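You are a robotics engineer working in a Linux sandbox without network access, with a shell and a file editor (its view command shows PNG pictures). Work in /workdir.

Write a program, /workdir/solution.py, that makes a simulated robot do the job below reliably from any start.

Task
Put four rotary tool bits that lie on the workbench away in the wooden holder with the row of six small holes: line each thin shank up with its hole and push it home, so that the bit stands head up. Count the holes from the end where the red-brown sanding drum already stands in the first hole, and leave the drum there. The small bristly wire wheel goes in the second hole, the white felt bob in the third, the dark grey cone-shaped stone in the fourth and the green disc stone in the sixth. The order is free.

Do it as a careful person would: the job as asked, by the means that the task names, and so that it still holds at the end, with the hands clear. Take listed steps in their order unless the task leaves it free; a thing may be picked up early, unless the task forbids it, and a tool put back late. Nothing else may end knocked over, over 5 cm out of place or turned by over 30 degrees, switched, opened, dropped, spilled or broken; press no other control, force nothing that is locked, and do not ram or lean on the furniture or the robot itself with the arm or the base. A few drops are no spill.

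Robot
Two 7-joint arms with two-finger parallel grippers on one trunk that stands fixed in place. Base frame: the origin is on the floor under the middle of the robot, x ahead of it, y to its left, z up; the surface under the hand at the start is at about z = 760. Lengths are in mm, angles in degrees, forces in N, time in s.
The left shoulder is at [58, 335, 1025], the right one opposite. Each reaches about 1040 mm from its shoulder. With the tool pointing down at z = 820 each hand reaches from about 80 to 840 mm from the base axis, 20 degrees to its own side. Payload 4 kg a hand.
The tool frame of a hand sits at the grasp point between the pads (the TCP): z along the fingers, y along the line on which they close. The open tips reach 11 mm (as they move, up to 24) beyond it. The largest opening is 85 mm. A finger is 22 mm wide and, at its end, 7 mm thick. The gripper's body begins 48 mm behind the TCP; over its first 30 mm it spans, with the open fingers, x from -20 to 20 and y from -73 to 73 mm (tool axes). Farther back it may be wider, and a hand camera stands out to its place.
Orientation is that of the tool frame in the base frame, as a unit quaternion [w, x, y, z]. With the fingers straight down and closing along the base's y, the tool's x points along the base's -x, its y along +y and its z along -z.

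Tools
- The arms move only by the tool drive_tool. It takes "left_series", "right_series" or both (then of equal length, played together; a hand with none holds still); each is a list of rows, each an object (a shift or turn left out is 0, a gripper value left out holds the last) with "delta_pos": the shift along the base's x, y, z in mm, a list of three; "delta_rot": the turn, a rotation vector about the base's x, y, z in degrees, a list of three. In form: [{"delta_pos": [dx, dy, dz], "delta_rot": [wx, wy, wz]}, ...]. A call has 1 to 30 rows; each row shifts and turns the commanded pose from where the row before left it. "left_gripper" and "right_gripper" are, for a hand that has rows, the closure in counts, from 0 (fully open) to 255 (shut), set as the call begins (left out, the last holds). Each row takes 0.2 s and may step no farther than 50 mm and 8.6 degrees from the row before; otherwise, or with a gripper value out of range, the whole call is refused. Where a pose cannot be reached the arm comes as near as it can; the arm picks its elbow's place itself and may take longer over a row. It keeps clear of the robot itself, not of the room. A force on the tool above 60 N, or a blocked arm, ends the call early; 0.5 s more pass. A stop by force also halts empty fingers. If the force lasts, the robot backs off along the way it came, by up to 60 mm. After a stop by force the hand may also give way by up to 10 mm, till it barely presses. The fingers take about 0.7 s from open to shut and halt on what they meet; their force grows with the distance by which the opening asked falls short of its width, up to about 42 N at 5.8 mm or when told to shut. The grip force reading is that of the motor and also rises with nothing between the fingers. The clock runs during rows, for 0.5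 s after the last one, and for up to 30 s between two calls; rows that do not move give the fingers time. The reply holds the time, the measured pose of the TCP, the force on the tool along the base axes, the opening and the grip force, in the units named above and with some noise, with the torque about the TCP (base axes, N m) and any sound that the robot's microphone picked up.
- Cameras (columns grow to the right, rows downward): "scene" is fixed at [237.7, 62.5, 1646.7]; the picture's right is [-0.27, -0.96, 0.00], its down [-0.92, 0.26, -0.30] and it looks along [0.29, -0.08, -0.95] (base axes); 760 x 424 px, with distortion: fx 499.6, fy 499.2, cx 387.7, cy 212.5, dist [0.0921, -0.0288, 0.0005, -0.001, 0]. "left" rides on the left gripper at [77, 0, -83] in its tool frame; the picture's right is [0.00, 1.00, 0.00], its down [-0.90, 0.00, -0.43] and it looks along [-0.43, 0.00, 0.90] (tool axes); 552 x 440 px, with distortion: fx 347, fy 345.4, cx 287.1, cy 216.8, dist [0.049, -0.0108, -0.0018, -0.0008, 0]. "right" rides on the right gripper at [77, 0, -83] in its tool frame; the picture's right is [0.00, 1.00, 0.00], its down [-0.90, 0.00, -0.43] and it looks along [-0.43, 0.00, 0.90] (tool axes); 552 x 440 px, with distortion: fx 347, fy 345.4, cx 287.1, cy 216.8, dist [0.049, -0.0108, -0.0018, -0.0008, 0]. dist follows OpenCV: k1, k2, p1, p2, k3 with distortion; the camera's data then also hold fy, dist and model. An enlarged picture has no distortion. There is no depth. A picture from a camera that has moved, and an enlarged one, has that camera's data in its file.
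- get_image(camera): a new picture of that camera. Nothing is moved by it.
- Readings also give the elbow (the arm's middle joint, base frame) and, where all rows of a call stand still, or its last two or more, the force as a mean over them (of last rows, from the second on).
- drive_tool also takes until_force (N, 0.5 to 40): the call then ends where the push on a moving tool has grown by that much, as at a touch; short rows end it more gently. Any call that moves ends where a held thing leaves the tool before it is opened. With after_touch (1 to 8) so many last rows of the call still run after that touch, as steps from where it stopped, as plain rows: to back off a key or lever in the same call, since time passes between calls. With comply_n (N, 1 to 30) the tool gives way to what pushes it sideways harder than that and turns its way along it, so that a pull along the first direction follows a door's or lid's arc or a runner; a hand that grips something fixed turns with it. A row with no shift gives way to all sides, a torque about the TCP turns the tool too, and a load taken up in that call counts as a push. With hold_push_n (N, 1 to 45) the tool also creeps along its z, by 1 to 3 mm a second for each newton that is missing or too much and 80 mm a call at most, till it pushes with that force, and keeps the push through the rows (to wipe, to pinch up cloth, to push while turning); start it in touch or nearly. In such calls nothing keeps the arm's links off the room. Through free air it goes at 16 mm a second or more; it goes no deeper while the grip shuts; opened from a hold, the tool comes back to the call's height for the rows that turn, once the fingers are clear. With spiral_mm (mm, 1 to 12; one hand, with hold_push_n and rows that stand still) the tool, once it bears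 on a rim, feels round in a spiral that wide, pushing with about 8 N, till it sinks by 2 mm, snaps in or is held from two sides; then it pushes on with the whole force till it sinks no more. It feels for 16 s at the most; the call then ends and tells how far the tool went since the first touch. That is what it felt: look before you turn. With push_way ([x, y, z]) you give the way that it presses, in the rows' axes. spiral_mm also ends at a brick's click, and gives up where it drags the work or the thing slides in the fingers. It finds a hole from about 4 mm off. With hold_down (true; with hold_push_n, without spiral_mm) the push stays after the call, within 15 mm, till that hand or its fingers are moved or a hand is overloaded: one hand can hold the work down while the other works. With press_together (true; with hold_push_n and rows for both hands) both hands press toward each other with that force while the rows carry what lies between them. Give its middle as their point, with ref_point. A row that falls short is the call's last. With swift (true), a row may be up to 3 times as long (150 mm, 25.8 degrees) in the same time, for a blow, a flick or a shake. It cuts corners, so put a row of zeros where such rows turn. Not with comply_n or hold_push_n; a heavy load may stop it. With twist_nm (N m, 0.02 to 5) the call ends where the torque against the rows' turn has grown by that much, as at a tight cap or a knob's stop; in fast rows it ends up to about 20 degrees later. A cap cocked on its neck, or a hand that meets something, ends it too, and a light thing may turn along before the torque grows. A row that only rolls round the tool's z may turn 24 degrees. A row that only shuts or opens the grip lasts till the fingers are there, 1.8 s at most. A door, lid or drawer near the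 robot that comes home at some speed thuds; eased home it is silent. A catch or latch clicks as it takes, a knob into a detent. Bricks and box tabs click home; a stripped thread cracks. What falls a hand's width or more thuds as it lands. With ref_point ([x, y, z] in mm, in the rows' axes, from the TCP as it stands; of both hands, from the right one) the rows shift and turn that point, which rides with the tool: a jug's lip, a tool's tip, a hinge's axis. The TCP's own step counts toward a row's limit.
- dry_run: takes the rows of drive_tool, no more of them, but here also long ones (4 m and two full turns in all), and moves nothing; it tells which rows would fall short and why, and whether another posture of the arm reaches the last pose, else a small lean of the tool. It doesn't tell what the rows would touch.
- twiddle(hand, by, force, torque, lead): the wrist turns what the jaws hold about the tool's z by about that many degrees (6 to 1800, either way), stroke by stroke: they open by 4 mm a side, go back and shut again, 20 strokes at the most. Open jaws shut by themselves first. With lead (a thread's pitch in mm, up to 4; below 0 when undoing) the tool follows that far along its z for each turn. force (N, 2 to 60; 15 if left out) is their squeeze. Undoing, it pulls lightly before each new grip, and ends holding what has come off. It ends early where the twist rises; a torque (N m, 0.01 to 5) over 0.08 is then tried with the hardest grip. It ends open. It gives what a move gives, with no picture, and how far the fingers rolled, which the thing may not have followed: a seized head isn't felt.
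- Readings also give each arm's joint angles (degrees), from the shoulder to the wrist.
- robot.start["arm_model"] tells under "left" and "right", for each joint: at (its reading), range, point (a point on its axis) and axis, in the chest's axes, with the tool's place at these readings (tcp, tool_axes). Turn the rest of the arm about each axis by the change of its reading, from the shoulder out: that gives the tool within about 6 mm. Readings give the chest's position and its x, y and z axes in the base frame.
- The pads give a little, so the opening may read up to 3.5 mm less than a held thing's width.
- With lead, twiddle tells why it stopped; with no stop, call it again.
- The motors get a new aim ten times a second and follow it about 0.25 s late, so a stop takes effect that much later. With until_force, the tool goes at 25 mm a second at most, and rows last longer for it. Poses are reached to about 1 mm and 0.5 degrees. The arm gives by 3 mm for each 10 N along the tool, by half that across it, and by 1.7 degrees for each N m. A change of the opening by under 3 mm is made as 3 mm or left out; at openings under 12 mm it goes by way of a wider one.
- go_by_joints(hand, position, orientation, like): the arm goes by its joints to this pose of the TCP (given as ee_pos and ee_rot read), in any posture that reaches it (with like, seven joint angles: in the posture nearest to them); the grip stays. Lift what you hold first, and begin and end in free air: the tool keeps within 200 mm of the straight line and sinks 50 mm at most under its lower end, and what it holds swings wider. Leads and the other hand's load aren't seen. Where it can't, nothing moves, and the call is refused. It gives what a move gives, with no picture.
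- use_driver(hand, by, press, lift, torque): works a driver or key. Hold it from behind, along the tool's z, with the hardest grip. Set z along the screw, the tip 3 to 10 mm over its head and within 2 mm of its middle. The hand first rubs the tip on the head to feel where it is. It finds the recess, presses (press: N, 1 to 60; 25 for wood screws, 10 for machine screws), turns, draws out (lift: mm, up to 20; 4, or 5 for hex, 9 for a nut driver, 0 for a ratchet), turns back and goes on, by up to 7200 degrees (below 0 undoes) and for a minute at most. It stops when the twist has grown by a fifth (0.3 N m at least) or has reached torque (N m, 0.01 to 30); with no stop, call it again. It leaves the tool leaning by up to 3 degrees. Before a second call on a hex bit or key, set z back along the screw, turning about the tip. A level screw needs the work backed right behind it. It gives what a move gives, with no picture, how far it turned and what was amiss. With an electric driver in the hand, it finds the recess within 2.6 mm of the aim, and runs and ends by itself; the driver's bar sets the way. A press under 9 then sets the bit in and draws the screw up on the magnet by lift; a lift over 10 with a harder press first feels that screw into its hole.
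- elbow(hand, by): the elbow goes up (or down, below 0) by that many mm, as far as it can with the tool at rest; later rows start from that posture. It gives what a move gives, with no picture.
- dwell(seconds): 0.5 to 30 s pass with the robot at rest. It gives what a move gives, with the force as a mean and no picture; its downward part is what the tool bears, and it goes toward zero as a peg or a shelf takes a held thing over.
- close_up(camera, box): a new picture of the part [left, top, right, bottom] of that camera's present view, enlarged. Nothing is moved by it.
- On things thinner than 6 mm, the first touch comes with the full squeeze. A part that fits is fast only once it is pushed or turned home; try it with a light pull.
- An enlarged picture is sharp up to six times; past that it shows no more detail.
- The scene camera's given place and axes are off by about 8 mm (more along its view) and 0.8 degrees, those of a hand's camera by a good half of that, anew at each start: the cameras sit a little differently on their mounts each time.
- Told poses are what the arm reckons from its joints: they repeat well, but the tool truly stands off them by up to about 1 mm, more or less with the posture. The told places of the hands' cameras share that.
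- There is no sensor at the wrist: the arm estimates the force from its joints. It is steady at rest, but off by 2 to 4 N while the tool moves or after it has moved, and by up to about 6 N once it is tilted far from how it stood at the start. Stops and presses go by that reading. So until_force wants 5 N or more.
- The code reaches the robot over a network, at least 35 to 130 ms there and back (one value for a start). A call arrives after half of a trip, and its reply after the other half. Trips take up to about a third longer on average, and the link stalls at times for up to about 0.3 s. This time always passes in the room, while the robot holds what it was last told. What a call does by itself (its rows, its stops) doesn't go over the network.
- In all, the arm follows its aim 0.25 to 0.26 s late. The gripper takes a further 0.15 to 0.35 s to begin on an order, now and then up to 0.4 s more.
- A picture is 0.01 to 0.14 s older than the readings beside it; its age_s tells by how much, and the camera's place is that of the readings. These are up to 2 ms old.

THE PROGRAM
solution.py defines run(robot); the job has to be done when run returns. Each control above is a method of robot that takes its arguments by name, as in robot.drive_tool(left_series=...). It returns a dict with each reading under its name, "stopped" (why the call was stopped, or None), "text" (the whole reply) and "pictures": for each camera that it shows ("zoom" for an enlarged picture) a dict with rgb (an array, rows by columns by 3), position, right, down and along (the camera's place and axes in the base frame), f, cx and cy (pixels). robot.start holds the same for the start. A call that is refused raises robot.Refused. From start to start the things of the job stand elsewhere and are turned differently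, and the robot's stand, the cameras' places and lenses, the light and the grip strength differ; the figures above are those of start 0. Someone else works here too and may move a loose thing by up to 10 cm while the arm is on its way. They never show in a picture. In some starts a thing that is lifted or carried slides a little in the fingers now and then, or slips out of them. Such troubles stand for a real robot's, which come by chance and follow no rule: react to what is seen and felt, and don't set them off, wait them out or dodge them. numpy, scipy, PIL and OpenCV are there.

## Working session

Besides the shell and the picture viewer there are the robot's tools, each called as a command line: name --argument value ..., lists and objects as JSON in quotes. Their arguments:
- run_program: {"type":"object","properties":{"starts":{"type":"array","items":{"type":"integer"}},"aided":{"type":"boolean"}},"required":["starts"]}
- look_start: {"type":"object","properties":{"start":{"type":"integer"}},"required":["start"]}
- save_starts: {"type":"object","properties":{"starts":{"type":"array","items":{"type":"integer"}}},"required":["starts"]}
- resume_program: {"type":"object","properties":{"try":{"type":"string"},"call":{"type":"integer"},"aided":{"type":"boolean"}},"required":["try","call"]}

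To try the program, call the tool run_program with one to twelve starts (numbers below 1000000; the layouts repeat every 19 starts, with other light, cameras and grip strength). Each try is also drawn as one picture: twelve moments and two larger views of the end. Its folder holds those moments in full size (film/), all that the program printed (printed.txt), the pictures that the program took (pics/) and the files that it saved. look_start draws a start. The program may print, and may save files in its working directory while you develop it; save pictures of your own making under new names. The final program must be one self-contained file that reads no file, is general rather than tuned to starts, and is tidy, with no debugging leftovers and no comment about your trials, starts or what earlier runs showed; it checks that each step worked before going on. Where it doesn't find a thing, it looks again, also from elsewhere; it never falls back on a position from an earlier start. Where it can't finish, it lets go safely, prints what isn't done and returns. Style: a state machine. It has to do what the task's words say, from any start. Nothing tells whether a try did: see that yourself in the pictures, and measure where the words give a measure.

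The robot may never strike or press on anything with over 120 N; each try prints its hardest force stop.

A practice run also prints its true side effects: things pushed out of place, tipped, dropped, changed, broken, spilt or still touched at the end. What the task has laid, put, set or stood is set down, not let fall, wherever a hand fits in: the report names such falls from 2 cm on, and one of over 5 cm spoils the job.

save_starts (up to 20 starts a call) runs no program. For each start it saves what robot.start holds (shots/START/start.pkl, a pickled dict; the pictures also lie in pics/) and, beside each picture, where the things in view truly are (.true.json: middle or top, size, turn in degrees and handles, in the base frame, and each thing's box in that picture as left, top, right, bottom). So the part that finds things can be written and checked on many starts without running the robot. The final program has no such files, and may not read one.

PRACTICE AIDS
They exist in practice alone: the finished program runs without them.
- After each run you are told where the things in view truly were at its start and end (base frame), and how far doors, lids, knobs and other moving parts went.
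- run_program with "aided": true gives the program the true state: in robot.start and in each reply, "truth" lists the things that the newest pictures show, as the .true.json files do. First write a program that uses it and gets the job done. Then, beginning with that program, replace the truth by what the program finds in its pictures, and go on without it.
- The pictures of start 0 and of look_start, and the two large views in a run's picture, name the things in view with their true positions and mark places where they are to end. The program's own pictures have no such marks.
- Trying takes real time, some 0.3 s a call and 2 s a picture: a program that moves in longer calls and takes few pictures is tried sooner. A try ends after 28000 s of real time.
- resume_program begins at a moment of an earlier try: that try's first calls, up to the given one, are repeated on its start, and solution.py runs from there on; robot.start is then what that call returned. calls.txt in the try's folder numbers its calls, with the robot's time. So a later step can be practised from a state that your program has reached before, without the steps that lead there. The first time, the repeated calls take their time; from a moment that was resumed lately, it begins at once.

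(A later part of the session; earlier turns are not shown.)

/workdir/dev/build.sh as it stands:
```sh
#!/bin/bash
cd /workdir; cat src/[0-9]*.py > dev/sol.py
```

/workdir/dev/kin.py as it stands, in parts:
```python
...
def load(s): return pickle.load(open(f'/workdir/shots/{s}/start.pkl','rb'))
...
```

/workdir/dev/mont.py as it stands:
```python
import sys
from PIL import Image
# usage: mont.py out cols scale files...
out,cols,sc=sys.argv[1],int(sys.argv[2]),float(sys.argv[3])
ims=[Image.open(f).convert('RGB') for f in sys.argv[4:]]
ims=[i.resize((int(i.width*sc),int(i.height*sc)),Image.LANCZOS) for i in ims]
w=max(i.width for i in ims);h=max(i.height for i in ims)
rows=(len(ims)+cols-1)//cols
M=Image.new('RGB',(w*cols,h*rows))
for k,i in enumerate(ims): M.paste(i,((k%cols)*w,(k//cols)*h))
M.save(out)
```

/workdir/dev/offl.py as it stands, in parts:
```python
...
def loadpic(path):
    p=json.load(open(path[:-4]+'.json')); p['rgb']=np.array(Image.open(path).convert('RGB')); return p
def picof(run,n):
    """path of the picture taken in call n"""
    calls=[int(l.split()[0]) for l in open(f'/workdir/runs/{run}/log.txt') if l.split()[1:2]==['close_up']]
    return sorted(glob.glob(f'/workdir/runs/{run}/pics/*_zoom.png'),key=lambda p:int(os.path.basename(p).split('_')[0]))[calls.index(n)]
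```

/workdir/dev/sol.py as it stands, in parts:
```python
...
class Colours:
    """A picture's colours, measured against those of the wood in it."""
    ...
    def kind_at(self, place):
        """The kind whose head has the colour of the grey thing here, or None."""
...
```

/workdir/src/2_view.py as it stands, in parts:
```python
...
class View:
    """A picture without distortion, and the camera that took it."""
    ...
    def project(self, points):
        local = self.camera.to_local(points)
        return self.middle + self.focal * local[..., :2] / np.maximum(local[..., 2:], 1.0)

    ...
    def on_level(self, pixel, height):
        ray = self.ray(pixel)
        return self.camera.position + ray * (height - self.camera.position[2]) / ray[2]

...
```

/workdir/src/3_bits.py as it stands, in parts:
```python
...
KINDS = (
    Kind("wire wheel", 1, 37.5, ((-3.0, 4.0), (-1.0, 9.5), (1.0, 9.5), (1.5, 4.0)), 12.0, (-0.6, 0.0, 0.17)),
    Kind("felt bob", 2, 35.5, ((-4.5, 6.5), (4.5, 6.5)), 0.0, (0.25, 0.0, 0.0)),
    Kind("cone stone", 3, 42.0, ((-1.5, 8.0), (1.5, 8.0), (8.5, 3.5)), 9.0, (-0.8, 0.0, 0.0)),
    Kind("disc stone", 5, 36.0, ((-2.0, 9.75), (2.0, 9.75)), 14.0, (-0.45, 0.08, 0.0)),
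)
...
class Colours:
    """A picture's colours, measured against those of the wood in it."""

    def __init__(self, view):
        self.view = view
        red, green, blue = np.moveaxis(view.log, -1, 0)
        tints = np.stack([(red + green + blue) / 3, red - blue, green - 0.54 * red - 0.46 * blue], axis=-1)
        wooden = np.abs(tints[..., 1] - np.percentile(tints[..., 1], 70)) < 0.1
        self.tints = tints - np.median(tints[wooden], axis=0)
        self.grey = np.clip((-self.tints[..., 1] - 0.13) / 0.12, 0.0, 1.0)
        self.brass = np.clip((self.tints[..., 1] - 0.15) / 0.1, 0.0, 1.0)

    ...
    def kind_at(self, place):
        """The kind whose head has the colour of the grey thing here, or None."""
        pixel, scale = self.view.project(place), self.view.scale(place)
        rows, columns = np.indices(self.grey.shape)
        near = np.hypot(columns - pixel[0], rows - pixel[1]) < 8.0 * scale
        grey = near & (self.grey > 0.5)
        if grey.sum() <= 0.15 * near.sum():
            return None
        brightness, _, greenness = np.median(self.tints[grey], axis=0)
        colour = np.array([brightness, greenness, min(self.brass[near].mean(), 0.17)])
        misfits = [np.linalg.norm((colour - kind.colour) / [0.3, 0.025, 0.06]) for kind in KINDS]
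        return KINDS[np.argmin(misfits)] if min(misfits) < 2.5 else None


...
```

```bash
cd /workdir; cat src/7_plan.py src/8_eyes.py
```

```text
# ---------------------------------------------------------------------------- plans

@dataclass
class Grip:
    arm: Arm
    pose: Pose      # where the bit is taken
    held: Bit       # the bit in the tool frame
    merit: float

    @property
    def opening(self):
        """Of the jaws while they come and go."""
        return 2 * self.held.kind.radius + 12.0


def holding(held, head, heading, elevation=90.0):
    """The tool's pose that puts a held bit's head here, its axis rising by this much along the heading."""
    axes = attitude(heading, np.degrees(np.arctan2(held.axis[0], held.axis[2])) - elevation)
    rest = Rotation.align_vectors(attitude(heading, -elevation)[:, 2], axes @ held.axis)[0].as_matrix()
    return Pose(head - rest @ axes @ held.head, rest @ axes)


def grips(arms, bench, bit):
    """The ways to take a bit by its head, the best first; the camera should look towards the bench."""
    if bit.elevation > 80.0:
        headings = np.arange(-180.0, 180.0, 30.0)
    else:
        headings = azimuth(bit.axis) + np.array([0.0, 180.0])
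    others, found = bench.solids(but=bit.kind), []
    for heading in headings:
        for lean in (0.0, 10.0, 15.0, 20.0, 25.0, 30.0, -20.0):
            axes, sin, cos = attitude(heading, 90.0 + lean), np.sin(np.radians(abs(lean))), np.cos(np.radians(lean))
            spare = bit.head[2] - bench.support(bit.head) - BENCH_GAP - (PAD_HALF_WIDTH - 4.0) * sin
            offset = np.array([4.0 * np.sign(lean), 0.0, FINGERTIP - min(spare / cos, 7.0)])
            pose = Pose(bit.head - axes @ offset, axes)
            for arm in arms:
                grip = Grip(arm, pose, bit.seen_from(pose), 0.0)
                ease = min(arm.kinematics.ease(pose), arm.kinematics.ease(pose.shifted(UP * LIFT)))
                if ease > 4.0 and spare > 1.0:
                    room = clearance(pose, grip.opening, others)
                    grip.merit = (min(room, 10.0) + min(ease, 20.0) / 4 - abs(lean) / 10
                                  - abs(wrapped(heading - 180.0)) / 40 - bench.doubt(pose))
                    if room > 0.5:
                        found.append(grip)
    return sorted(found, key=lambda grip: -grip.merit)


def seating_merit(bench, grip, heading):
    """How well a gripped bit can be pushed home at this heading; None if not at all."""
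    pose = holding(grip.held, seated(grip.held.kind, bench.holder).head, heading)
    ease = min(grip.arm.kinematics.ease(pose), grip.arm.kinematics.ease(pose.shifted(UP * LIFT)))
    if ease < 6.0 or bench.headroom(pose, grip.opening) < 15.0:
        return None
    room = min(clearance(pose.shifted(UP * rise), grip.opening, bench.solids(but=grip.held.kind)) for rise in (0, 8))
    aside = abs(wrapped(heading - bench.holder.direction - 180.0))
    return 2 * min(room, 3.0) + min(ease, 20.0) / 4 - aside / 30 - bench.doubt(pose) if room > 1.0 else None


def seatings(bench, grip):
    """The headings at which a gripped bit can be pushed home, each with its merit, the best first."""
    options = [(heading, seating_merit(bench, grip, heading))
               for heading in bench.holder.direction + np.arange(0.0, 360.0, 10.0)]
    return sorted((option for option in options if option[1] is not None), key=lambda option: -option[1])


def side_views(watcher, bench, grip, heading):
    """Two poses from which the other arm sees the shank over its hole, or None."""
    home = seated(grip.held.kind, bench.holder)
    bit = Bit(home.kind, home.head + UP * (HOLE_DEPTH + HOVER), UP)
    hole = bench.holder.holes[home.kind.hole]
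    hand = hand_solids(holding(grip.held, bit.head, heading), 2 * home.kind.radius)
    hands = [solid for rise in (0.0, LIFT / 2, LIFT)
             for solid in hand_solids(holding(grip.held, home.head + rise * UP, heading), grip.opening)]
    things, views = bench.solids(but=home.kind), []
    for sight, ease, pose in watcher.vantages(hole + 15.0 * UP, np.arange(-180.0, 180.0, 5.0), 24.0, 240.0):
        eye = pose.to_base(watcher.mount.position)
        if (bench.headroom(pose, FULL_OPENING) < 60.0 or watcher.kinematics.ease(pose.shifted(watcher.aside)) < 3.0
                or abs(np.sin(np.radians(sight - bench.holder.direction))) < 0.45
                or is_hidden(hole[None] + 4.0 * UP, eye, things + hand)[0]):
            continue
        start, end = open_stretch(bit, eye, things + hand)
        room = min(clearance(step, FULL_OPENING, hands + things)
                   for step in (pose, pose.shifted(watcher.aside / 2), pose.shifted(watcher.aside)))
        if end - start >= 14.0 and room > 15.0:
            merit = min(end - start, 24.0) + min(ease, 20.0) / 2 + min(room, 35.0) / 4 - bench.doubt(pose)
            views.append((sight, pose, merit))
    pairs = [(min(first[2], second[2]) + min(wrapped(second[0] - first[0]), 55.0) / 3, [first[1], second[1]])
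             for first, second in permutations(views, 2)
             if 30.0 <= wrapped(second[0] - first[0]) <= 60.0
             and np.linalg.norm(turn_between(first[1].axes, second[1].axes)) < 70.0]
    return max(pairs, key=lambda pair: pair[0])[1] if pairs else None


def seating_plan(arms, bench, options):
    """The best of these grips with a heading at the hole and the views that go with it, or None."""
    distinct = {(grip.arm, *np.round(grip.held.axis, 1)): grip for grip in reversed(options)}.values()
    plans = [(grip.merit + merit, grip, heading) for grip in distinct for heading, merit in seatings(bench, grip)[:5]]
    for _, grip, heading in sorted(plans, key=lambda plan: -plan[0])[:30]:
        views = side_views(other(arms, grip.arm), bench, grip, heading)
        if views is not None:
            return grip, heading, views
    return None


def layings(bench, grip, spot):
    """The poses that put a gripped bit on the bench at this spot, those that lay it flat first."""
    kind = grip.held.kind
    for slope in (kind.slope, 25.0, 40.0, 55.0, 70.0):
        head = spot + UP * max(kind.lying_height, kind.reach * np.sin(np.radians(slope)))
        for direction in sorted(np.arange(-180.0, 180.0, 30.0), key=abs):
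            for heading, elevation in ((direction, slope), (direction + 180.0, 180.0 - slope)):
                pose = holding(grip.held, head, heading, elevation)
                ease = min(grip.arm.kinematics.ease(pose), grip.arm.kinematics.ease(pose.shifted(UP * LIFT)))
                if (ease > 6.0 and bench.headroom(pose, grip.opening) > -2.0 and pose.axes[2, 2] < -0.7
                        and clearance(pose, grip.opening, bench.solids(but=kind)) > 5.0):
                    yield pose


def other(arms, arm):
    return arms[1 - arms.index(arm)]


# ---------------------------------------------------------------------------- looking

class Eyes:
    """Looks for things with the hand cameras and notes them on the bench."""

    # Places to look at, each with the depression of the view.  A head that stands at the bench's front edge
    # has wood behind it only in a view that slants away from the robot.
    FROM_ABOVE = tuple((600.0, y, 88.0) for y in (50.0, -250.0, 350.0, -480.0))
    FROM_THE_FRONT = tuple((450.0, y, 62.0) for y in (-40.0, 280.0, -360.0, 540.0))
    ALL_ROUND = np.arange(-180.0, 180.0, 30.0)
    ASKEW = np.array([-50.0, -40.0, -30.0, 30.0, 40.0, 50.0])

    def __init__(self, arms, bench):
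        self.arms, self.bench = arms, bench

    def go_to_see(self, target, sights, depression, distance, arms=None):
        """Bring a free hand's camera to look at the target; returns its arm."""
        options = [(min(ease, 25.0) - np.linalg.norm(turn_between(arm.aim.axes, pose.axes)) / 10
                    - np.linalg.norm(pose.position - arm.aim.position) / 40, arm, pose)
                   for arm in arms or self.arms if arm.is_free
                   for _, ease, pose in arm.vantages(target, sights, depression, distance)
                   if self.bench.headroom(pose, FULL_OPENING) > 70.0]
        if not options:
            raise Setback(f"no camera gets a view of {np.round(target)}")
        _, arm, pose = max(options, key=lambda option: option[0])
        if other(self.arms, arm).is_free:
            other(self.arms, arm).park()
        arm.travel(pose)
        return arm

    def overviews(self, stations, first=None):
        """Go through the views of these stations, after a first one: yields (arm, middle, reach)."""
        views = [(np.array([x, y, self.bench.height]), [0.0], depression, 390.0) for x, y, depression in stations]
        for view in views if first is None else [first] + views:
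            with suppress(Setback):
                yield self.go_to_see(*view), view[0], view[-1]

    def across_holder(self):
        holder = self.bench.holder
        return holder.middle, holder.direction + np.array([-110.0, -90.0, -70.0, 70.0, 90.0, 110.0]), 88.0, 250.0

    def find_holder(self):
        last = self.bench.holder
        for arm, middle, reach in self.overviews(self.FROM_ABOVE + self.FROM_THE_FRONT, last and self.across_holder()):
            top = middle * LEVEL + UP * (self.bench.height + HOLDER_SIZE[2])
            holder = find_holder(arm.look(), top, 0.8 * reach, self.bench.filled, last)
            if holder is not None:
                self.bench.holder = holder
                return
        raise Setback("the holder was not found")

    def calibrate(self):
        """Measure the holder and both cameras' mounts by looking at the holes from several sides."""
        empty = empty_holes(self.bench.filled)
        holes, sightings = self.bench.holder.holes[empty], []
        middle = holes.mean(axis=0)
        for arm in sorted(self.arms, key=lambda arm: arm.is_parked):
            for sight, depression in ((-70.0, 55.0), (0.0, 88.0), (0.0, 55.0), (70.0, 55.0), (150.0, 65.0)):
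                sights = arm.outward * sight + np.array([0.0, -20.0, 20.0])
                if next(arm.vantages(middle, sights, depression, 230.0), None) is None:
                    continue
                view = self.go_to_see(middle, sights, depression, 230.0, [arm]).look(middle, 170.0)
                rows = hole_rows(dark_spots(view, middle, 100.0), empty)
                row = min(rows, key=lambda row: np.abs(row - holes).max(), default=None)
                if row is not None and np.abs(row - holes).max() < 30.0:
                    sightings += [(arm.side, view, index, view.project(spot)) for index, spot in zip(empty, row)]
        if min(sum(side == arm.side for side, *_ in sightings) for arm in self.arms) < 2 * len(empty):
            raise Setback("the holes were not seen from enough sides")
        holder, errors, miss = calibrate(sightings, self.bench.holder)
        if miss > 3.0:
            raise Setback("the views of the holder do not agree")
        self.bench.holder, self.bench.height = holder, holder.bench_z
        for arm in self.arms:
            arm.mount_error = errors[arm.side]

    def bits_in_view(self, arm, middle, reach, wanted):
        """Each wanted bit that the camera sees, the nearest to the middle first, with its picture."""
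        colours = Colours(arm.look())
        places = colours.blobs(middle * LEVEL + UP * (self.bench.height + 20.0), reach)
        decoys = hand_solids(arm.pose, arm.opening)
        decoys += [bit_solids(seated(kind, self.bench.holder))[0] for kind in self.bench.filled]
        for place in sorted(places, key=lambda place: np.linalg.norm(place - middle)):
            if not wanted or is_hidden(place[None], colours.view.camera.position, decoys, 400.0)[0]:
                continue
            raised = colours.view.on_level(colours.view.project(place), place[2] + HOLDER_SIZE[2])
            place = raised if self.bench.support(raised) > self.bench.height else place
            enlarged = Colours(arm.look(place, 110.0))
            kind = enlarged.kind_at(place)
            if kind in wanted:
                bit, matches = fit_bit(kind, [enlarged], place, 6.0)
                if matches[0].sharpness > 0.5:
                    yield bit, enlarged

    def survey(self):
        """Note roughly where the loose bits are."""
        wanted = list(KINDS)
        for arm, middle, reach in self.overviews(self.FROM_THE_FRONT):
            for bit, _ in self.bits_in_view(arm, middle, reach, wanted):
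                self.bench.loose[bit.kind] = bit
                wanted.remove(bit.kind)
            if not wanted:
                return

    def locate(self, kind):
        """Measure a bit from two sides, where it was last or else anywhere on the bench."""
        last = self.bench.loose.pop(kind, None)
        first = last and (last.head, self.ASKEW, 62.0, 220.0)
        for arm, middle, reach in self.overviews(self.FROM_THE_FRONT + self.FROM_ABOVE, first):
            sightings = self.bits_in_view(arm, middle, reach, [kind])
            for rough, picture in list(islice(sightings, 1 if first and middle is last.head else 3)):
                with suppress(Setback):
                    self.bench.loose[kind] = self.measure(rough, picture)
                    return self.bench.loose[kind]
        raise Setback(f"the {kind.name} was not found")

    def measure(self, rough, picture):
        if np.linalg.norm(rough.head - picture.view.camera.position) > 280.0:
            picture = Colours(self.go_to_see(rough.head, self.ASKEW, 62.0, 220.0).look(rough.head, 130.0))
            rough, _ = fit_bit(rough.kind, [picture], rough.head, 18.0)
        sight = azimuth(rough.head - picture.view.camera.position)
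        apart = np.copysign([70.0, 80.0, 90.0], sight)
        for sights, depression in ((sight - apart, 58.0), (self.ALL_ROUND, 88.0), (sight + apart, 58.0)):
            with suppress(Setback):
                second = Colours(self.go_to_see(rough.head, sights, depression, 220.0).look(rough.head, 110.0))
                bit, matches = fit_bit(rough.kind, [picture, second], rough.head, 18.0)
                if is_convincing(bit, matches) and bit.kind in (picture.kind_at(bit.head), second.kind_at(bit.head)):
                    return bit.at_rest(self.bench.support(bit.head))
        raise Setback(f"that is not the {rough.kind.name}")

    def bare_spot(self):
        """The place in front of the holder with the barest bench around it."""
        middle = np.array([self.bench.holder.middle[0] - 130.0, self.bench.holder.middle[1], self.bench.height])
        colours = Colours(self.go_to_see(middle, self.ALL_ROUND, 88.0, 330.0).look())
        grid = level_grid(middle, 160.0, 2.0)
        tints = colours.view.sample(colours.tints, grid)
        marks = np.abs(tints[..., 0] - cv2.GaussianBlur(tints[..., 0], (0, 0), 8.0)) + np.abs(tints[..., 1])
        marks[~colours.view.shows(grid) | (self.bench.block.distance(grid) < 10.0)] = 2.0
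        clutter = ndimage.maximum_filter(cv2.GaussianBlur(marks, (0, 0), 1.0), 45, mode="constant", cval=2.0)
        clutter += np.linalg.norm(grid - middle, axis=-1) / 2000.0
        return grid[np.unravel_index(clutter.argmin(), clutter.shape)]

    def missing(self):
        """Those of the bits put away whose heads are not seen over their holes."""
        arm, missing = self.go_to_see(*self.across_holder()), []
        for kind in self.bench.filled[1:]:
            head = seated(kind, self.bench.holder).head
            if Colours(arm.look(head, 110.0)).kind_at(head) is not kind:
                missing.append(kind)
        return missing

    @staticmethod
    def offset(arm, bit):
        """How far to the side the bit appears from where it was measured; None if it is not there."""
        colours = Colours(arm.look(bit.head, 100.0))
        match = Matcher(colours, bit.head, 8.0).match(bit.kind, bit.axis)
        shift = crossing([colours.view], [match.ray], bit.head) - bit.head
        return shift * LEVEL if match.sharpness > 0.5 and np.linalg.norm(shift) < 5.0 else None

    @staticmethod
    def hole(view, place):
        """Where a hole appears that is expected at this place; None if it does not."""
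        spots = dark_spots(view, place, 8.0)
        return min(spots, key=lambda spot: np.linalg.norm(spot - place), default=None)
```

```bash
cd /workdir; cat src/9_job.py; cat dev/wrap.py dev/summ.py
```

```text
# ---------------------------------------------------------------------------- the job

class Job:
    """The state machine.  Each state does one step, checks it and returns the next state."""

    TRIES_PER_BIT = 9
    SETBACK_LIMIT = 40
    TOUCH = 6.0
    PUSH = 12.0
    RIM_ZONE = 7.0      # a shank that stops less deep than this stands on the hole's rim

    def __init__(self, robot):
        link = Link(robot)
        self.arms = [Arm(link, "left"), Arm(link, "right")]
        self.bench = Bench()
        self.eyes = Eyes(self.arms, self.bench)
        self.calibrated = False
        self.tries = Counter()
        self.kind = self.grip = self.heading = self.views = None
        self.attempts = 0

    def run(self):
        state, setbacks = self.prepare, 0
        while state is not None:
            try:
                state = state()
            except Setback as setback:
                print(f"{state.__name__}: {setback}")
                setbacks += 1
                state = self.recover if setbacks < self.SETBACK_LIMIT else None

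    @property
    def arm(self):
        return self.grip.arm

    @property
    def watcher(self):
        return other(self.arms, self.grip.arm)

    @property
    def hole(self):
        return self.bench.holder.holes[self.kind.hole]

    @property
    def carried(self):
        return self.grip.held.carried_by(self.arm.pose)

    @property
    def tip_height(self):
        return self.carried.tip[2] - self.hole[2]

    @property
    def is_holding(self):
        return self.grip is not None and 2.0 < self.arm.opening < self.grip.opening - 6.0

    def check_grip(self):
        if not self.is_holding:
            self.bench.loose[self.kind] = self.carried
            raise Setback(f"the {self.kind.name} slipped out of the fingers")

    def over_hole(self, height):
        """The pose in which the held bit stands upright with its tip this high over its hole."""
        return holding(self.grip.held, self.hole + UP * (self.kind.reach + height), self.heading)

    def prepare(self):
        for arm in self.arms:
            arm.set_opening(FULL_OPENING)
        self.eyes.find_holder()
        self.eyes.calibrate()
        self.calibrated = True
        self.eyes.survey()
        return self.choose

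    def choose(self):
        left = [kind for kind in KINDS if kind not in self.bench.filled and self.tries[kind] < self.TRIES_PER_BIT]
        if not left:
            return self.inspect
        self.kind = min(left, key=lambda kind: self.tries[kind] // 5)
        self.tries[self.kind] += 1
        return self.find

    def find(self):
        bit = self.eyes.locate(self.kind)
        if self.bench.is_home(bit):
            print(f"the {self.kind.name} stands in hole {self.kind.hole + 1}")
            self.bench.filled.append(self.kind)
            del self.bench.loose[self.kind]
            return self.choose
        plan = seating_plan(self.arms, self.bench, grips(self.arms, self.bench, bit))
        if plan is None:
            raise Setback("no plan")
        self.grip, self.heading, self.views = plan
        return self.take

    def take(self):
        arm, bit = self.arm, self.bench.loose[self.kind]
        self.watcher.park()
        if arm.is_flipped:
            arm.park()
        arm.travel(self.grip.pose.shifted(UP * LIFT))
        shift = self.eyes.offset(arm, bit)
        if shift is None:
            raise Setback(f"the {self.kind.name} is not where it was")
        goal = self.grip.pose.shifted(shift)
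        arm.set_opening(self.grip.opening)
        arm.move(goal.shifted(UP * 45.0))
        if arm.feel(goal.shifted(UP * 5.0), self.TOUCH, 4.0):
            raise Setback("the fingers met something on their way down")
        low = self.bench.headroom(goal, self.grip.opening) < BENCH_GAP + 2.5
        if arm.feel(goal.shifted(UP * (-4.0 if low else 0.0)), self.TOUCH, 1.0) or low:
            arm.move(Pose(np.append(goal.position[:2], arm.pose.position[2] + BENCH_GAP), goal.axes))
        arm.set_opening(0.0)
        if abs(arm.opening - (2 * self.kind.radius - 1.5)) > 4.0:
            arm.set_opening(self.grip.opening)
            raise Setback(f"the fingers did not close on the {self.kind.name}'s head")
        arm.move(arm.aim.shifted(UP * 30.0), 8.0)
        self.check_grip()
        self.attempts = 0
        return self.carry

    def carry(self):
        self.arm.travel(self.over_hole(LIFT - HOLE_DEPTH))
        self.check_grip()
        self.watcher.come_in(self.views[0])
        if self.eyes.hole(self.watcher.look(self.hole, 60.0), self.hole) is None:
            raise Setback("the holder is not where it was")
        if self.arm.feel(self.over_hole(HOVER), self.TOUCH, 5.0):
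            self.note_touch()
        self.arm.move(self.over_hole(HOVER))
        return self.line_up

    def note_touch(self):
        """The tip stands on the holder, which tells how far the bit has slid in the fingers."""
        bit = self.carried
        self.grip.held = Bit(bit.kind, bit.head - UP * (self.tip_height + 1.0), bit.axis).seen_from(self.arm.pose)

    def line_up(self):
        for _ in range(4):
            self.check_grip()
            expected, normals, misses = self.carried, [], []
            for pose in self.views:
                if not self.watcher.pose.is_near(pose):
                    self.watcher.come_in(pose)
                view = self.watcher.look(self.hole + UP * (HOVER + self.kind.reach) / 2, 65.0)
                stretch = open_stretch(expected, view.camera.position, hand_solids(self.arm.pose, self.arm.opening))
                normal, plainness = shank_plane(view, expected, stretch)
                spot = self.eyes.hole(view, self.hole)
                if spot is None or plainness < 0.2:
                    raise Setback("shank and hole were not both seen")
                normals.append(normal)
                misses.append(normal @ (view.camera.position - spot))
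            self.views.reverse()
            seen = bit_over_hole(expected, self.hole, normals, misses)
            self.grip.held = seen.seen_from(self.arm.pose)
            if seating_merit(self.bench, self.grip, self.heading) is None:
                raise Setback(f"the {self.kind.name} has turned in the fingers")
            self.arm.move(self.over_hole(HOVER))
            if angle_between(seen.axis, UP) < 2.5 and np.linalg.norm(seen.tip - expected.tip) < 1.5:
                return self.push_home
        raise Setback("the shank could not be lined up")

    def push_home(self):
        arm = self.arm
        self.attempts += 1
        for _ in range(4):
            arm.feel(self.over_hole(-HOLE_DEPTH - 4.0), self.TOUCH, 1.5)
            if self.tip_height < -self.RIM_ZONE:
                any(arm.feel(arm.aim.shifted(-6.0 * UP), self.PUSH, 1.0) for _ in range(3))
                return self.let_go
            pressed = arm.aim.shifted(-0.7 * UP)
            centred = pressed.shifted((self.hole - self.carried.tip) * LEVEL)
            arm.drive([pressed] + [pressed.shifted((centred.position - pressed.position) * part)
                                   for part in (1 / 3, 2 / 3, 1.0, 1.0)])
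        arm.move(arm.aim.shifted(UP * HOVER), 5.0)
        if self.attempts % 3:
            return self.line_up
        raise Setback("the shank does not go into its hole")

    def let_go(self):
        self.release()
        return self.find

    def release(self):
        self.arm.set_opening(self.grip.opening)
        self.bench.loose[self.kind] = self.carried
        self.arm.move(self.arm.aim.shifted(UP * 30.0), 8.0)
        self.clear()

    def clear(self):
        """Take the watching hand away and the other one up."""
        self.watcher.back_out()
        self.watcher.park()
        self.arm.rise_to(TRAVEL_Z)
        if not self.is_holding:
            self.arm.set_opening(FULL_OPENING)
            self.grip = None

    def recover(self):
        if self.grip is not None:
            self.clear()
        if self.grip is not None:
            return self.replan
        if not self.calibrated:
            return self.prepare
        self.eyes.find_holder()
        return self.choose

    def step_aside(self):
        self.arm.travel(self.arm.parking.shifted(UP * (TRAVEL_Z + 30.0 - SWING_Z)))
        self.check_grip()

    def replan(self):
        self.tries[self.kind] += 1
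        self.bench.failed += [self.over_hole(-HOLE_DEPTH), *self.views]
        self.step_aside()
        self.eyes.find_holder()
        plan = seating_plan(self.arms, self.bench, [self.grip])
        if plan is None or self.tries[self.kind] % 3 == 0 or self.tries[self.kind] > self.TRIES_PER_BIT:
            return self.set_down
        self.watcher.park()
        _, self.heading, self.views = plan
        return self.carry

    def set_down(self):
        self.step_aside()
        pose = next(layings(self.bench, self.grip, self.eyes.bare_spot()), None)
        if pose is None:
            raise Setback(f"the {self.kind.name} cannot be laid down")
        self.watcher.park()
        self.arm.travel(pose.shifted(UP * LIFT))
        self.check_grip()
        self.arm.feel(pose.shifted(-4.0 * UP), self.TOUCH, 3.0)
        self.release()
        return self.choose

    def inspect(self):
        missing = [kind for kind in self.eyes.missing() if self.tries[kind] < self.TRIES_PER_BIT]
        for kind in missing:
            self.bench.filled.remove(kind)
            self.bench.loose[kind] = seated(kind, self.bench.holder)
        return self.choose if missing else self.finish

    def finish(self):
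        for arm in self.arms:
            arm.park()


def run(robot):
    Job(robot).run()
"""dev logging around sol"""
import sys,pickle,time; sys.path.insert(0,'/workdir/dev')
import sol
from sol import *
np.set_printoptions(precision=2,suppress=True,linewidth=200)
LOG=open('log.txt','w'); REC=[]; N=[0]; T={}
def log(*a): print(*a,file=LOG,flush=True)
_print=print
def both(*a): log('##',*a); _print(*a)
sol.print=both
_call=Link.call
def call(self,control,**kw):
    N[0]+=1
    r=_call(self,control,**kw)
    for t in r.get('truth',[]): T[t['name']]=t
    if control in('drive_tool','go_by_joints','elbow'):
        side=kw.get('hand') or ('left' if 'left_series' in kw else 'right')
        opt={k:v for k,v in kw.items() if not k.endswith('series') and k not in('position','orientation','like')}
        ax=Rotation.from_quat(np.roll(r[side+'_ee_rot'],-1)).as_matrix()
        log(N[0],'t%.1f'%r['time'],control[:5],side[0],len(kw.get(side+'_series',[])),opt,np.array(r[side+'_ee_pos']),np.round(heading_and_pitch(ax)),'gap',r[side+'_finger_gap'],'F',np.array(r[side+'_contact_force']),'J',np.round(r[side+'_joint angles']).astype(int),r['stopped'] or '', 'SOUND '+r['text'][r['text'].lower().find('sound'):][:80] if 'sound' in r['text'].lower() else '')
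    elif control=='dry_run':
        if 'fall short' in r['text']: log(N[0],'dry',r['text'][:200].replace('\n',' '))
    else: log(N[0],control,kw)
    return r
Link.call=call
_fit=sol.fit_bit
def fit(kind,pics,guess,slack):
    b,m=_fit(kind,pics,guess,slack); log('  fit',kind.name,len(pics),b.head,'az %.0f el %.0f'%(azimuth(b.axis),b.elevation),[('%.2f %.2f'%(x.sharpness,x.shank)) for x in m]); return b,m
sol.fit_bit=fit
_sp=sol.shank_plane
def sp(view,bit,stretch):
    r=_sp(view,bit,stretch); REC.append(dict(n=N[0],rgb=view.rgb.astype(np.uint8),cam=(view.camera.position,view.camera.axes),f=view.focal,mid=view.middle,kind=bit.kind.hole,head=bit.head,axis=bit.axis,stretch=stretch,res=r)); pickle.dump(REC,open('shank.pkl','wb')); return r
sol.shank_plane=sp
_cal=sol.calibrate
def cal(s,h):
    r=_cal(s,h); log('  cal',len(s),r); return r
sol.calibrate=cal
_m=Matcher.match
_off=Eyes.offset
def off(arm,bit):
    ms=[]
    def m(self,k,a): r=_m(self,k,a); ms.append(r); return r
    Matcher.match=m; r=_off(arm,bit); Matcher.match=_m
    log('  offset',r,'%.2f %.2f'%(ms[0].sharpness,ms[0].shank)); return r
Eyes.offset=staticmethod(off)
_boh=sol.bit_over_hole
def boh(bit,hole,normals,misses):
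    s=_boh(bit,hole,normals,misses); log('  seen dhead',s.head-bit.head,'dtip',s.tip-bit.tip,'tip',s.tip-hole,'tilt %.1f'%angle_between(s.axis,UP),'plain',[round(r['res'][1],2) for r in REC[-2:]]); return s
sol.bit_over_hole=boh
_fh=sol.find_holder
def fh(view,centre,reach,heads,last):
    h=_fh(view,centre,reach,heads,last); log('  holder',h,None if h is None else [round(head_contrast(view,h,k),2) for k in heads]); return h
sol.find_holder=fh
import functools
def state(name):
    f=getattr(Job,name)
    @functools.wraps(f)
    def g(self):
        log('==',name,self.kind.name if self.kind else '', ('tip %s'%(self.carried.tip-self.hole)) if name in('push_home','let_go') else '')
        return f(self)
    setattr(Job,name,g)
for n in 'prepare find take carry line_up push_home let_go recover replan set_down nudge inspect finish give_up'.split():
    if hasattr(Job,n): state(n)
import sys,glob,re
for d in sorted(glob.glob(f'/workdir/runs/{sys.argv[1]}*')):
    L=open(d+'/log.txt').read().split('\n'); out=[]
    st=''
    for i,l in enumerate(L):
        if l.startswith('=='): st=l.split()[1]; 
        if l.startswith('## ') and 'stands in' not in l: out.append(l[3:90])
        if l.startswith('  seen'):
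            v=[float(x) for x in re.search(r'dtip \[(.*?)\]',l).group(1).split()]; t=float(re.search(r'tilt ([\d.]+)',l).group(1))
            if max(map(abs,v))>3.5 or t>3: out.append(l[2:110])
        if l.startswith('== push_home'):
            n=0
            for m in L[i+1:]:
                if m.startswith('=='): break
                n+= "until_force': 6" in m
            if n>1: out.append(f'rim x{n-1} '+l[13:])
        if l.startswith('  offset') and ('None' in l or max(abs(float(x)) for x in re.search(r'\[(.*?)\]',l).group(1).split())>1.8): out.append(l[2:])
        if 'SOUND' in l: out.append(st+' '+l.split()[0]+' '+l[l.index('SOUND'):][:60])
    nf=sum(l.startswith('== find') for l in L)
    print(d.split('/')[-1],'pics',sum('close_up' in l for l in L),'swings',sum(' go_by ' in l for l in L),'finds',nf,'inspects',sum(l.startswith('== inspect') for l in L))
    for o in out: print('    ',o)
```

```bash
cd /workdir; cat dev/show.py dev/offl.py; grep -n "== inspect" -A8 runs/019_start6/log.txt | head -40; python dev/show.py 2 1 019_start6:373 019_start9:370
```

```text
from offl import *
import subprocess
# show.py cols scale run:n ...
fs=[];run=None
for a in sys.argv[3:]:
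    if ':' in a: run,a=a.split(':')
    fs.append(picof(run,int(a)))
subprocess.run(['python','/workdir/dev/mont.py','/workdir/my/m.png',sys.argv[1],sys.argv[2]]+fs)
import sys,json,pickle,glob,os; sys.path.insert(0,'/workdir/dev')
import numpy as np, cv2
from PIL import Image
from sol import *
np.set_printoptions(precision=2,suppress=True,linewidth=200)
def startview(s,c):
    st=pickle.load(open(f'/workdir/shots/{s}/start.pkl','rb')); p=dict(st.get('pictures',st)[c])
    K=np.array([[p['f'],0,p['cx']],[0,p['fy'],p['cy']],[0,0,1]]);K2=K.copy();K2[1,1]=p['f']
    p['rgb']=cv2.undistort(p['rgb'],K,np.array(p['dist']),None,K2)
    return View(p,np.zeros(6))
def truth(s):
    T={}
    for c in ['scene','left','right']:
        for t in json.load(open(f'/workdir/shots/{s%19}/pics/000_{c}.true.json'))['things']: T.setdefault(t['name'],t)
    return T
def loadpic(path):
    p=json.load(open(path[:-4]+'.json')); p['rgb']=np.array(Image.open(path).convert('RGB')); return p
def picof(run,n):
    """path of the picture taken in call n"""
    calls=[int(l.split()[0]) for l in open(f'/workdir/runs/{run}/log.txt') if l.split()[1:2]==['close_up']]
    return sorted(glob.glob(f'/workdir/runs/{run}/pics/*_zoom.png'),key=lambda p:int(os.path.basename(p).split('_')[0]))[calls.index(n)]
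372:== inspect disc stone 
373-366 dry right hand would fall short: row 9, 10, 11, 12, 13, 14, 15, 16, 17, 18, 19, 20, 21, 22, 23, 24, 25 (row 9: joint 6, 7 at its end (1 is at the shoulder); short by 14.0 mm and 6.0 degrees; another postu
374-368 t458.3 drive r 26 {} [ 430.4 -429.4 1008.9] [20. 75.] gap 85.1 F [ 1.   0.1 -0.1] J [-57   8 -37 109  -6  53  43]  
375-370 t461.2 drive l 11 {} [529.9  73.2 939.8] [-20.  77.] gap 85.1 F [-0.4 -2.4  0.9] J [ -2  38 -53  91  41  58 -42]  
376-371 close_up {'camera': 'left', 'box': [109, 63, 323, 233]}
377-372 close_up {'camera': 'left', 'box': [156, 46, 370, 216]}
378-373 close_up {'camera': 'left', 'box': [200, 25, 422, 202]}
379-374 close_up {'camera': 'left', 'box': [297, 0, 517, 176]}
380-== find cone stone 
--
389:== inspect cone stone 
390-383 t472.8 drive l 14 {} [561.   41.5 931.9] [20. 66.] gap 85.1 F [-1.2  0.1 -1.6] J [ 30  35 -18  86  39  55 -85]  
391-384 close_up {'camera': 'left', 'box': [113, 107, 322, 274]}
392-385 close_up {'camera': 'left', 'box': [160, 125, 367, 290]}
393-386 close_up {'camera': 'left', 'box': [295, 175, 501, 339]}
394-387 close_up {'camera': 'left', 'box': [203, 140, 416, 309]}
395-== find cone stone 
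396-389 t474.6 drive l 4 {} [489.9 -21.  894.8] [30. 52.] gap 85.1 F [ 0.1 -0.9 -0.5] J [  63   41    6   89   43   57 -115]  
397-390 close_up {'camera': 'left', 'box': [0, 0, 552, 440]}
--
404:== inspect cone stone 
405-396 t483.4 drive l 14 {} [561.3  41.6 932.4] [20. 67.] gap 85.1 F [-0.1 -1.2 -1.1] J [ 37  34  -6  85  30  53 -79]  
406-397 close_up {'camera': 'left', 'box': [114, 107, 323, 274]}
407-398 close_up {'camera': 'left', 'box': [161, 125, 368, 290]}
408-399 close_up {'camera': 'left', 'box': [296, 175, 502, 339]}
409-400 close_up {'camera': 'left', 'box': [204, 140, 416, 309]}
410-== find cone stone 
411-402 t485.1 drive l 4 {} [491.2 -21.3 895.8] [30. 51.] gap 85.1 F [-1.9 -0.6 -1.6] J [  70   42   18   89   34   53 -109]  
412-403 t486.0 elbow l 0 {'hand': 'left', 'by': 300.0} [491.2 -21.  895.5] [30. 51.] gap 85.1 F [-2.1 -0.5 -1.5] J [  70   42   18   89   34   53 -108]  
--
421:== inspect cone stone 
422-411 t495.8 drive l 15 {} [562.1  41.8 932.2] [20. 66.] gap 85.1 F [-1.3  0.  -1.1] J [ 45  34   7  86  21  50 -72]  
423-412 close_up {'camera': 'left', 'box': [114, 109, 323, 276]}
424-413 close_up {'camera': 'left', 'box': [161, 127, 368, 292]}
425-414 close_up {'camera': 'left', 'box': [296, 177, 502, 341]}
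426-415 close_up {'camera': 'left', 'box': [204, 142, 416, 311]}
427-== find cone stone 
428-417 t497.7 drive l 4 {} [490.5 -21.7 895.3] [30. 52.] gap 85.1 F [-0.4 -1.8 -1.3] J [  76   43   28   89   26   50 -102]  
429-418 t498.8 elbow l 0 {'hand': 'left', 'by': 300.0} [490.7 -21.4 895.2] [30. 52.] gap 85.1 F [-0.2 -1.8 -1.5] J [  72   43   22   89   30   52 -106]  
--
```

View /workdir/my/m.png

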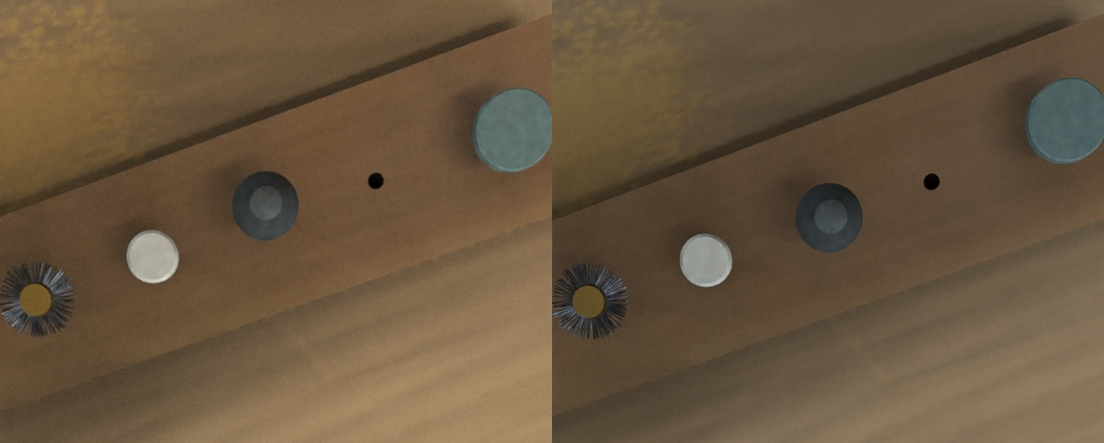

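```bash
cd /workdir; cat > dev/t9.py <<'EOF'
from offl import *
for run,n,px in (('019_start6',373,(265,205)),('019_start9',370,(277,217))):
    v=View(loadpic(picof(run,n)),np.zeros(6)); c=Colours(v)
    place=v.on_level(np.array(px,float),807)
    pixel, scale = v.project(place), v.scale(place)
    rows, columns = np.indices(c.grey.shape)
    near = np.hypot(columns - pixel[0], rows - pixel[1]) < 8.0 * scale
    grey = near & (c.grey > 0.5)
    print(grey.sum()/near.sum(), np.median(c.tints[grey],axis=0), c.brass[near].mean(), c.kind_at(place))
EOF
cd dev; python t9.py; cd ..; grep -n "fit cone" runs/019_start8/log.txt; cat dev/t4.py | head -50
```

```text
1.0 [-0.25 -0.61  0.01] 0.0 Kind(name='felt bob', hole=2, reach=35.5, profile=((-4.5, 6.5), (4.5, 6.5)), slope=0.0, colour=(0.25, 0.0, 0.0))
1.0 [-0.25 -0.59  0.01] 0.0 Kind(name='felt bob', hole=2, reach=35.5, profile=((-4.5, 6.5), (4.5, 6.5)), slope=0.0, colour=(0.25, 0.0, 0.0))
49:  fit cone stone 1 [514.58  -2.81 778.48] az -1 el 18 ['0.84 0.67']
213:  fit cone stone 1 [516.65   1.19 778.74] az 3 el 24 ['0.85 0.66']
217:  fit cone stone 2 [522.19  -1.21 768.85] az 0 el 10 ['0.83 0.73', '0.86 0.71']
266:  fit cone stone 1 [593.84  86.77 801.68] az -130 el 82 ['0.93 0.62']
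269:  fit cone stone 2 [590.66  83.3  810.2 ] az 90 el 89 ['0.92 0.30', '0.92 0.24']
319:  fit cone stone 1 [591.91  80.77 802.11] az 144 el 81 ['0.92 0.34']
326:  fit cone stone 2 [590.46  83.15 808.26] az 166 el 86 ['0.92 0.21', '0.92 0.18']
from offl import *
ims=[]
for s in (1,4,10,13,18,21):
    D=pickle.load(open(f'/workdir/runs/011_start{s}/data.pkl','rb'))
    out=[]
    for side,n,vs,t in D['close'][:4]:
        for p in vs:
            v=View(p,D['err'][side]); L=v.log
            F=np.stack([L.mean(-1),L[...,0]-L[...,2],L[...,1]-L[...,0]],-1)
            w=np.median(F.reshape(-1,3),0); F=F-w
            fg=(np.abs(F[...,1])>0.22).astype(np.uint8)
            m=cv2.morphologyEx(cv2.morphologyEx(fg,cv2.MORPH_CLOSE,np.ones((5,5))),cv2.MORPH_OPEN,cv2.getStructuringElement(cv2.MORPH_ELLIPSE,(21,21)))
            lab,k=ndimage.label(m); 
            if not k: continue
            cs=np.array(ndimage.center_of_mass(m,lab,range(1,k+1))); j=np.linalg.norm(cs-[220,276],axis=1).argmin()+1
            px=F[(lab==j)&(F[...,1]<-0.22)]; hub=F[(lab==j)&(F[...,1]>0.15)]
            out.append(f"{n[:4]} {np.median(px,0)}"+(f" hub {len(hub)} {np.median(hub,0)}" if len(hub)>50 else ''))
    print(s,'wood',w,np.exp(w[0])-8); print('  '+'\n  '.join(' | '.join(out[i:i+2]) for i in range(0,len(out),2)))
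D=pickle.load(open(f'/workdir/runs/011_start4/data.pkl','rb'))
for side,n,vs,t in D['close'][1:4]:
    v=View(vs[0],D['err'][side]); c=np.array(t['centre'])+[0,0,2]; print(n,t['centre'],t['size'])
    tip=np.array([0,1,0.]) if n.startswith('felt') else np.array([-1,0,0.]); ac=np.cross(UP,tip)
    a=np.arange(-30,30,0.05); b=np.arange(-12,12,0.05)
    im=v.sample(v.rgb,c+a[None,:,None]*tip+b[:,None,None]*ac).astype(np.uint8).copy()
    for k in range(0,1200,100): im[:20,k]=255; im[-20:,k]=255
    for k in range(0,1200,20): im[:8,k]=255
    ims.append(im)
Image.fromarray(np.vstack(ims)).resize((900,1080)).save('/workdir/my/shape.png')
```

```bash
cd /workdir; grep -n "  cal" -A1 runs/019_start8/log.txt | head -3; cat > dev/t10.py <<'EOF'
from offl import *
import re
rows=[]
for d in sorted(glob.glob('/workdir/runs/01[789]*')):
    run=d.split('/')[-1]; L=open(d+'/log.txt').read().split('\n'); err={}; last=None
    txt='\n'.join(L)
    for side in('left','right'):
        m=re.search(r"'%s': array\(\[(.*?)\]"%side,txt,re.S)
        if m: err[side]=np.array([float(x) for x in m.group(1).split(',')])
    if len(err)<2: continue
    for l in L:
        w=l.split()
        if w[1:2]==['close_up']: last=(int(w[0]),'left' if 'left' in l else 'right')
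        if l.startswith('  fit'):
            name=' '.join(w[1:3]); pos=np.array([float(x) for x in re.search(r'\[(.*?)\]',l).group(1).split()])
            rows.append((run,last[0],name,pos,err[last[1]]))
pickle.dump(rows,open('/workdir/my/fits.pkl','wb')); print(len(rows))
EOF
cd dev; python t10.py; cat > t11.py <<'EOF'
from offl import *
rows=pickle.load(open('/workdir/my/fits.pkl','rb'))
rows+= [('019_start6',373,'cone stone',None,np.zeros(6))]
out={}
for run,n,name,pos,err in rows:
    v=View(loadpic(picof(run,n)),err); c=Colours(v)
    if pos is None: pos=v.on_level(np.array([265.,205]),807)
    pixel, scale = v.project(pos), v.scale(pos)
    r_, c_ = np.indices(c.grey.shape)
    near = np.hypot(c_ - pixel[0], r_ - pixel[1]) < 8.0 * scale
    grey = near & (c.grey > 0.5)
    if grey.sum()<10: print('none',run,n,name); continue
    b,red,g=np.median(c.tints[grey],axis=0)
    wood=c.tints[...,1]>-0.28
    ref=np.percentile(c.tints[...,0][wood],75)
    out.setdefault((name,pos[2]>795),[]).append((b,b-ref,red,g,c.brass[near].mean(),grey.sum()/near.sum(),np.median(v.log[grey].mean(-1))))
for k,v in sorted(out.items()):
    v=np.array(v); print(k,len(v)); print('   min',np.round(v.min(0),3)); print('   med',np.round(np.median(v,0),3)); print('   max',np.round(v.max(0),3))
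EOF
python t11.py
```

```text
45:  cal 50 (Holder(first_hole=array([590.58, 180.24, 781.65]), direction=np.float64(-89.79434237709496)), {'left': array([ 1.11, -2.71,  5.82, -0.01,  0.42,  0.04]), 'right': array([-1.26, -2.37,  9.33,  0.22, -0.18, -0.34])}, 1.0632807987878294)
46-57 t75.1 drive l 12 {} [254.  -36.6 996. ] [-0. 51.] gap 85.3 F [ 1.5  1.4 -1.6] J [  65   19  -32  110   53   70 -123]  Traceback (most recent call last):
  File "/workdir/dev/t10.py", line 5, in <module>
    run=d.split('/')[-1]; L=open(d+'/log.txt').read().split('\n'); err={}; last=None
                            ~~~~^^^^^^^^^^^^^^
FileNotFoundError: [Errno 2] No such file or directory: '/workdir/runs/018_start2/log.txt'
Traceback (most recent call last):
  File "/workdir/dev/t11.py", line 2, in <module>
    rows=pickle.load(open('/workdir/my/fits.pkl','rb'))
                     ~~~~^^^^^^^^^^^^^^^^^^^^^^^^^^^^^
FileNotFoundError: [Errno 2] No such file or directory: '/workdir/my/fits.pkl'
```

```bash
cd /workdir/dev; sed -i "s/01\[789\]\*/01[79]*/" t10.py; python t10.py; python t11.py
```

```text
531
('cone stone', np.False_) 116
   min [-1.22 -1.31 -0.65 -0.03  0.    0.39  3.14]
   med [-0.8  -0.87 -0.48 -0.02  0.    0.77  3.73]
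   max [-0.32 -0.36 -0.36  0.01  0.29  1.    4.36]
('cone stone', np.True_) 84
   min [-0.55 -0.68 -0.63 -0.    0.    0.79  3.58]
   med [-0.34 -0.51 -0.58  0.    0.    1.    4.05]
   max [-0.25 -0.36 -0.53  0.01  0.    1.    4.45]
('disc stone', np.False_) 43
   min [-0.7  -0.7  -0.91  0.06  0.    0.2   3.44]
   med [-0.21 -0.27 -0.57  0.07  0.    0.62  4.31]
   max [-0.06 -0.09 -0.2   0.12  0.09  1.    4.74]
('disc stone', np.True_) 112
   min [-0.3  -0.35 -0.69  0.05  0.    1.    3.92]
   med [ 0.02 -0.06 -0.61  0.08  0.    1.    4.33]
   max [ 0.1  -0.03 -0.53  0.08  0.    1.    4.72]
('felt bob', np.False_) 45
   min [-0.41 -0.57 -0.61 -0.03  0.    0.12  3.6 ]
   med [ 0.34  0.3  -0.37 -0.01  0.    0.71  4.96]
   max [ 0.8   0.6  -0.3   0.02  0.12  1.    5.36]
('felt bob', np.True_) 43
   min [-0.43 -0.61 -0.61 -0.01  0.    0.72  3.63]
   med [ 0.62  0.42 -0.47 -0.    0.    0.85  4.97]
   max [ 0.8   0.57 -0.42  0.01  0.    1.    5.21]
('wire wheel', np.False_) 35
   min [-0.87 -1.02 -0.54 -0.03  0.09  0.13  3.52]
   med [-0.45 -0.53 -0.39 -0.03  0.28  0.54  4.05]
   max [-0.09 -0.14 -0.28 -0.01  0.36  0.69  4.66]
('wire wheel', np.True_) 54
   min [-1.06 -1.19 -0.56 -0.04  0.13  0.34  2.95]
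   med [-0.38 -0.52 -0.41 -0.03  0.23  0.61  3.92]
   max [-0.18 -0.25 -0.3  -0.02  0.49  0.69  4.54]
```

```bash
cd /workdir; python - <<'EOF'
import re
p='src/3_bits.py'; s=open(p).read()
s=s.replace("""        self.tints = tints - np.median(tints[wooden], axis=0)
""","""        self.tints = tints - np.median(tints[wooden], axis=0)
        self.tints[..., 0] -= np.percentile(self.tints[self.tints[..., 1] > -0.28, 0], 75)
""")
s=s.replace('''    """A picture's colours, measured against those of the wood in it."""''','''    """A picture's brightness, redness and greenness against the wood in it (brightness: the lighter wood)."""''')
s=s.replace("(-0.6, 0.0, 0.17)","(-0.6, -0.02, 0.17)").replace("(0.25, 0.0, 0.0)","(0.35, 0.0, 0.0)").replace("(-0.8, 0.0, 0.0)","(-0.7, 0.0, 0.0)").replace("(-0.45, 0.08, 0.0)","(-0.3, 0.08, 0.0)")
s=s.replace("/ [0.3, 0.025, 0.06]","/ [0.35, 0.025, 0.06]")
open(p,'w').write(s)
EOF
bash dev/build.sh; cd dev; cat > t11.py <<'EOF'
from offl import *
rows=pickle.load(open('/workdir/my/fits.pkl','rb'))
for run,n,name,pos,err in rows:
    v=View(loadpic(picof(run,n)),err); c=Colours(v)
    k=c.kind_at(pos)
    if k is None or k.name!=name:
        pixel, scale = v.project(pos), v.scale(pos)
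        r_, c_ = np.indices(c.grey.shape)
        near = np.hypot(c_ - pixel[0], r_ - pixel[1]) < 8.0 * scale
        grey = near & (c.grey > 0.5)
        print(run,n,name,pos,k and k.name,np.median(c.tints[grey],axis=0),'%.2f %.2f'%(c.brass[near].mean(),grey.sum()/near.sum()))
EOF
python t11.py
```

```text
017_start1 357 felt bob [897.11  95.85 781.89] cone stone [-0.22 -0.3  -0.03] 0.00 1.00
017_start1 1079 felt bob [590.6  -21.87 802.49] cone stone [-0.53 -0.6   0.01] 0.00 1.00
017_start1 1084 felt bob [590.49 -21.12 808.68] cone stone [-0.52 -0.58  0.  ] 0.00 0.99
017_start1 1088 felt bob [590.21 -20.95 808.76] cone stone [-0.61 -0.51  0.01] 0.00 0.91
017_start1 1108 felt bob [592.48 -21.57 802.41] cone stone [-0.48 -0.59  0.01] 0.00 1.00
017_start1 1113 felt bob [592.29 -21.39 808.69] cone stone [-0.53 -0.55  0.01] 0.00 0.95
017_start1 1135 felt bob [592.76 -20.34 780.42] cone stone [-0.57 -0.61  0.02] 0.00 1.00
017_start1 1138 felt bob [592.53 -20.97 808.65] cone stone [-0.5  -0.61  0.01] 0.00 0.94
017_start2 438 wire wheel [507.62  45.38 780.62] None [-0.73 -0.33 -0.02] 0.19 0.13
017_start2 501 felt bob [793.54 -41.97 779.87] cone stone [-0.27 -0.56 -0.01] 0.07 0.79
017_start2 558 cone stone [831.08 -39.99 780.75] wire wheel [-0.95 -0.52 -0.01] 0.12 0.86
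017_start2 595 cone stone [807.17 -82.15 777.83] wire wheel [-0.97 -0.49 -0.02] 0.28 0.65
017_start3 59 felt bob [ 532.14 -117.19  780.46] None [ 0.39 -0.43 -0.02] 0.00 0.14
017_start4 511 felt bob [879.94 103.54 781.97] cone stone [-0.3  -0.37 -0.02] 0.00 0.99
017_start4 549 felt bob [ 795.95 -249.66  781.29] cone stone [-0.47 -0.58 -0.02] 0.00 0.99
019_start3 59 felt bob [ 520.9  -116.48  776.25] None [ 0.1  -0.4  -0.02] 0.00 0.12
019_start9 294 cone stone [708.95 -83.71 777.55] wire wheel [-1.02 -0.44 -0.02] 0.29 0.63
019_start9 297 cone stone [764.57 -84.14 780.77] wire wheel [-0.84 -0.49 -0.02] 0.21 0.75
019_start9 305 cone stone [ 819.53 -203.23  780.64] wire wheel [-0.95 -0.5  -0.02] 0.10 0.84
```

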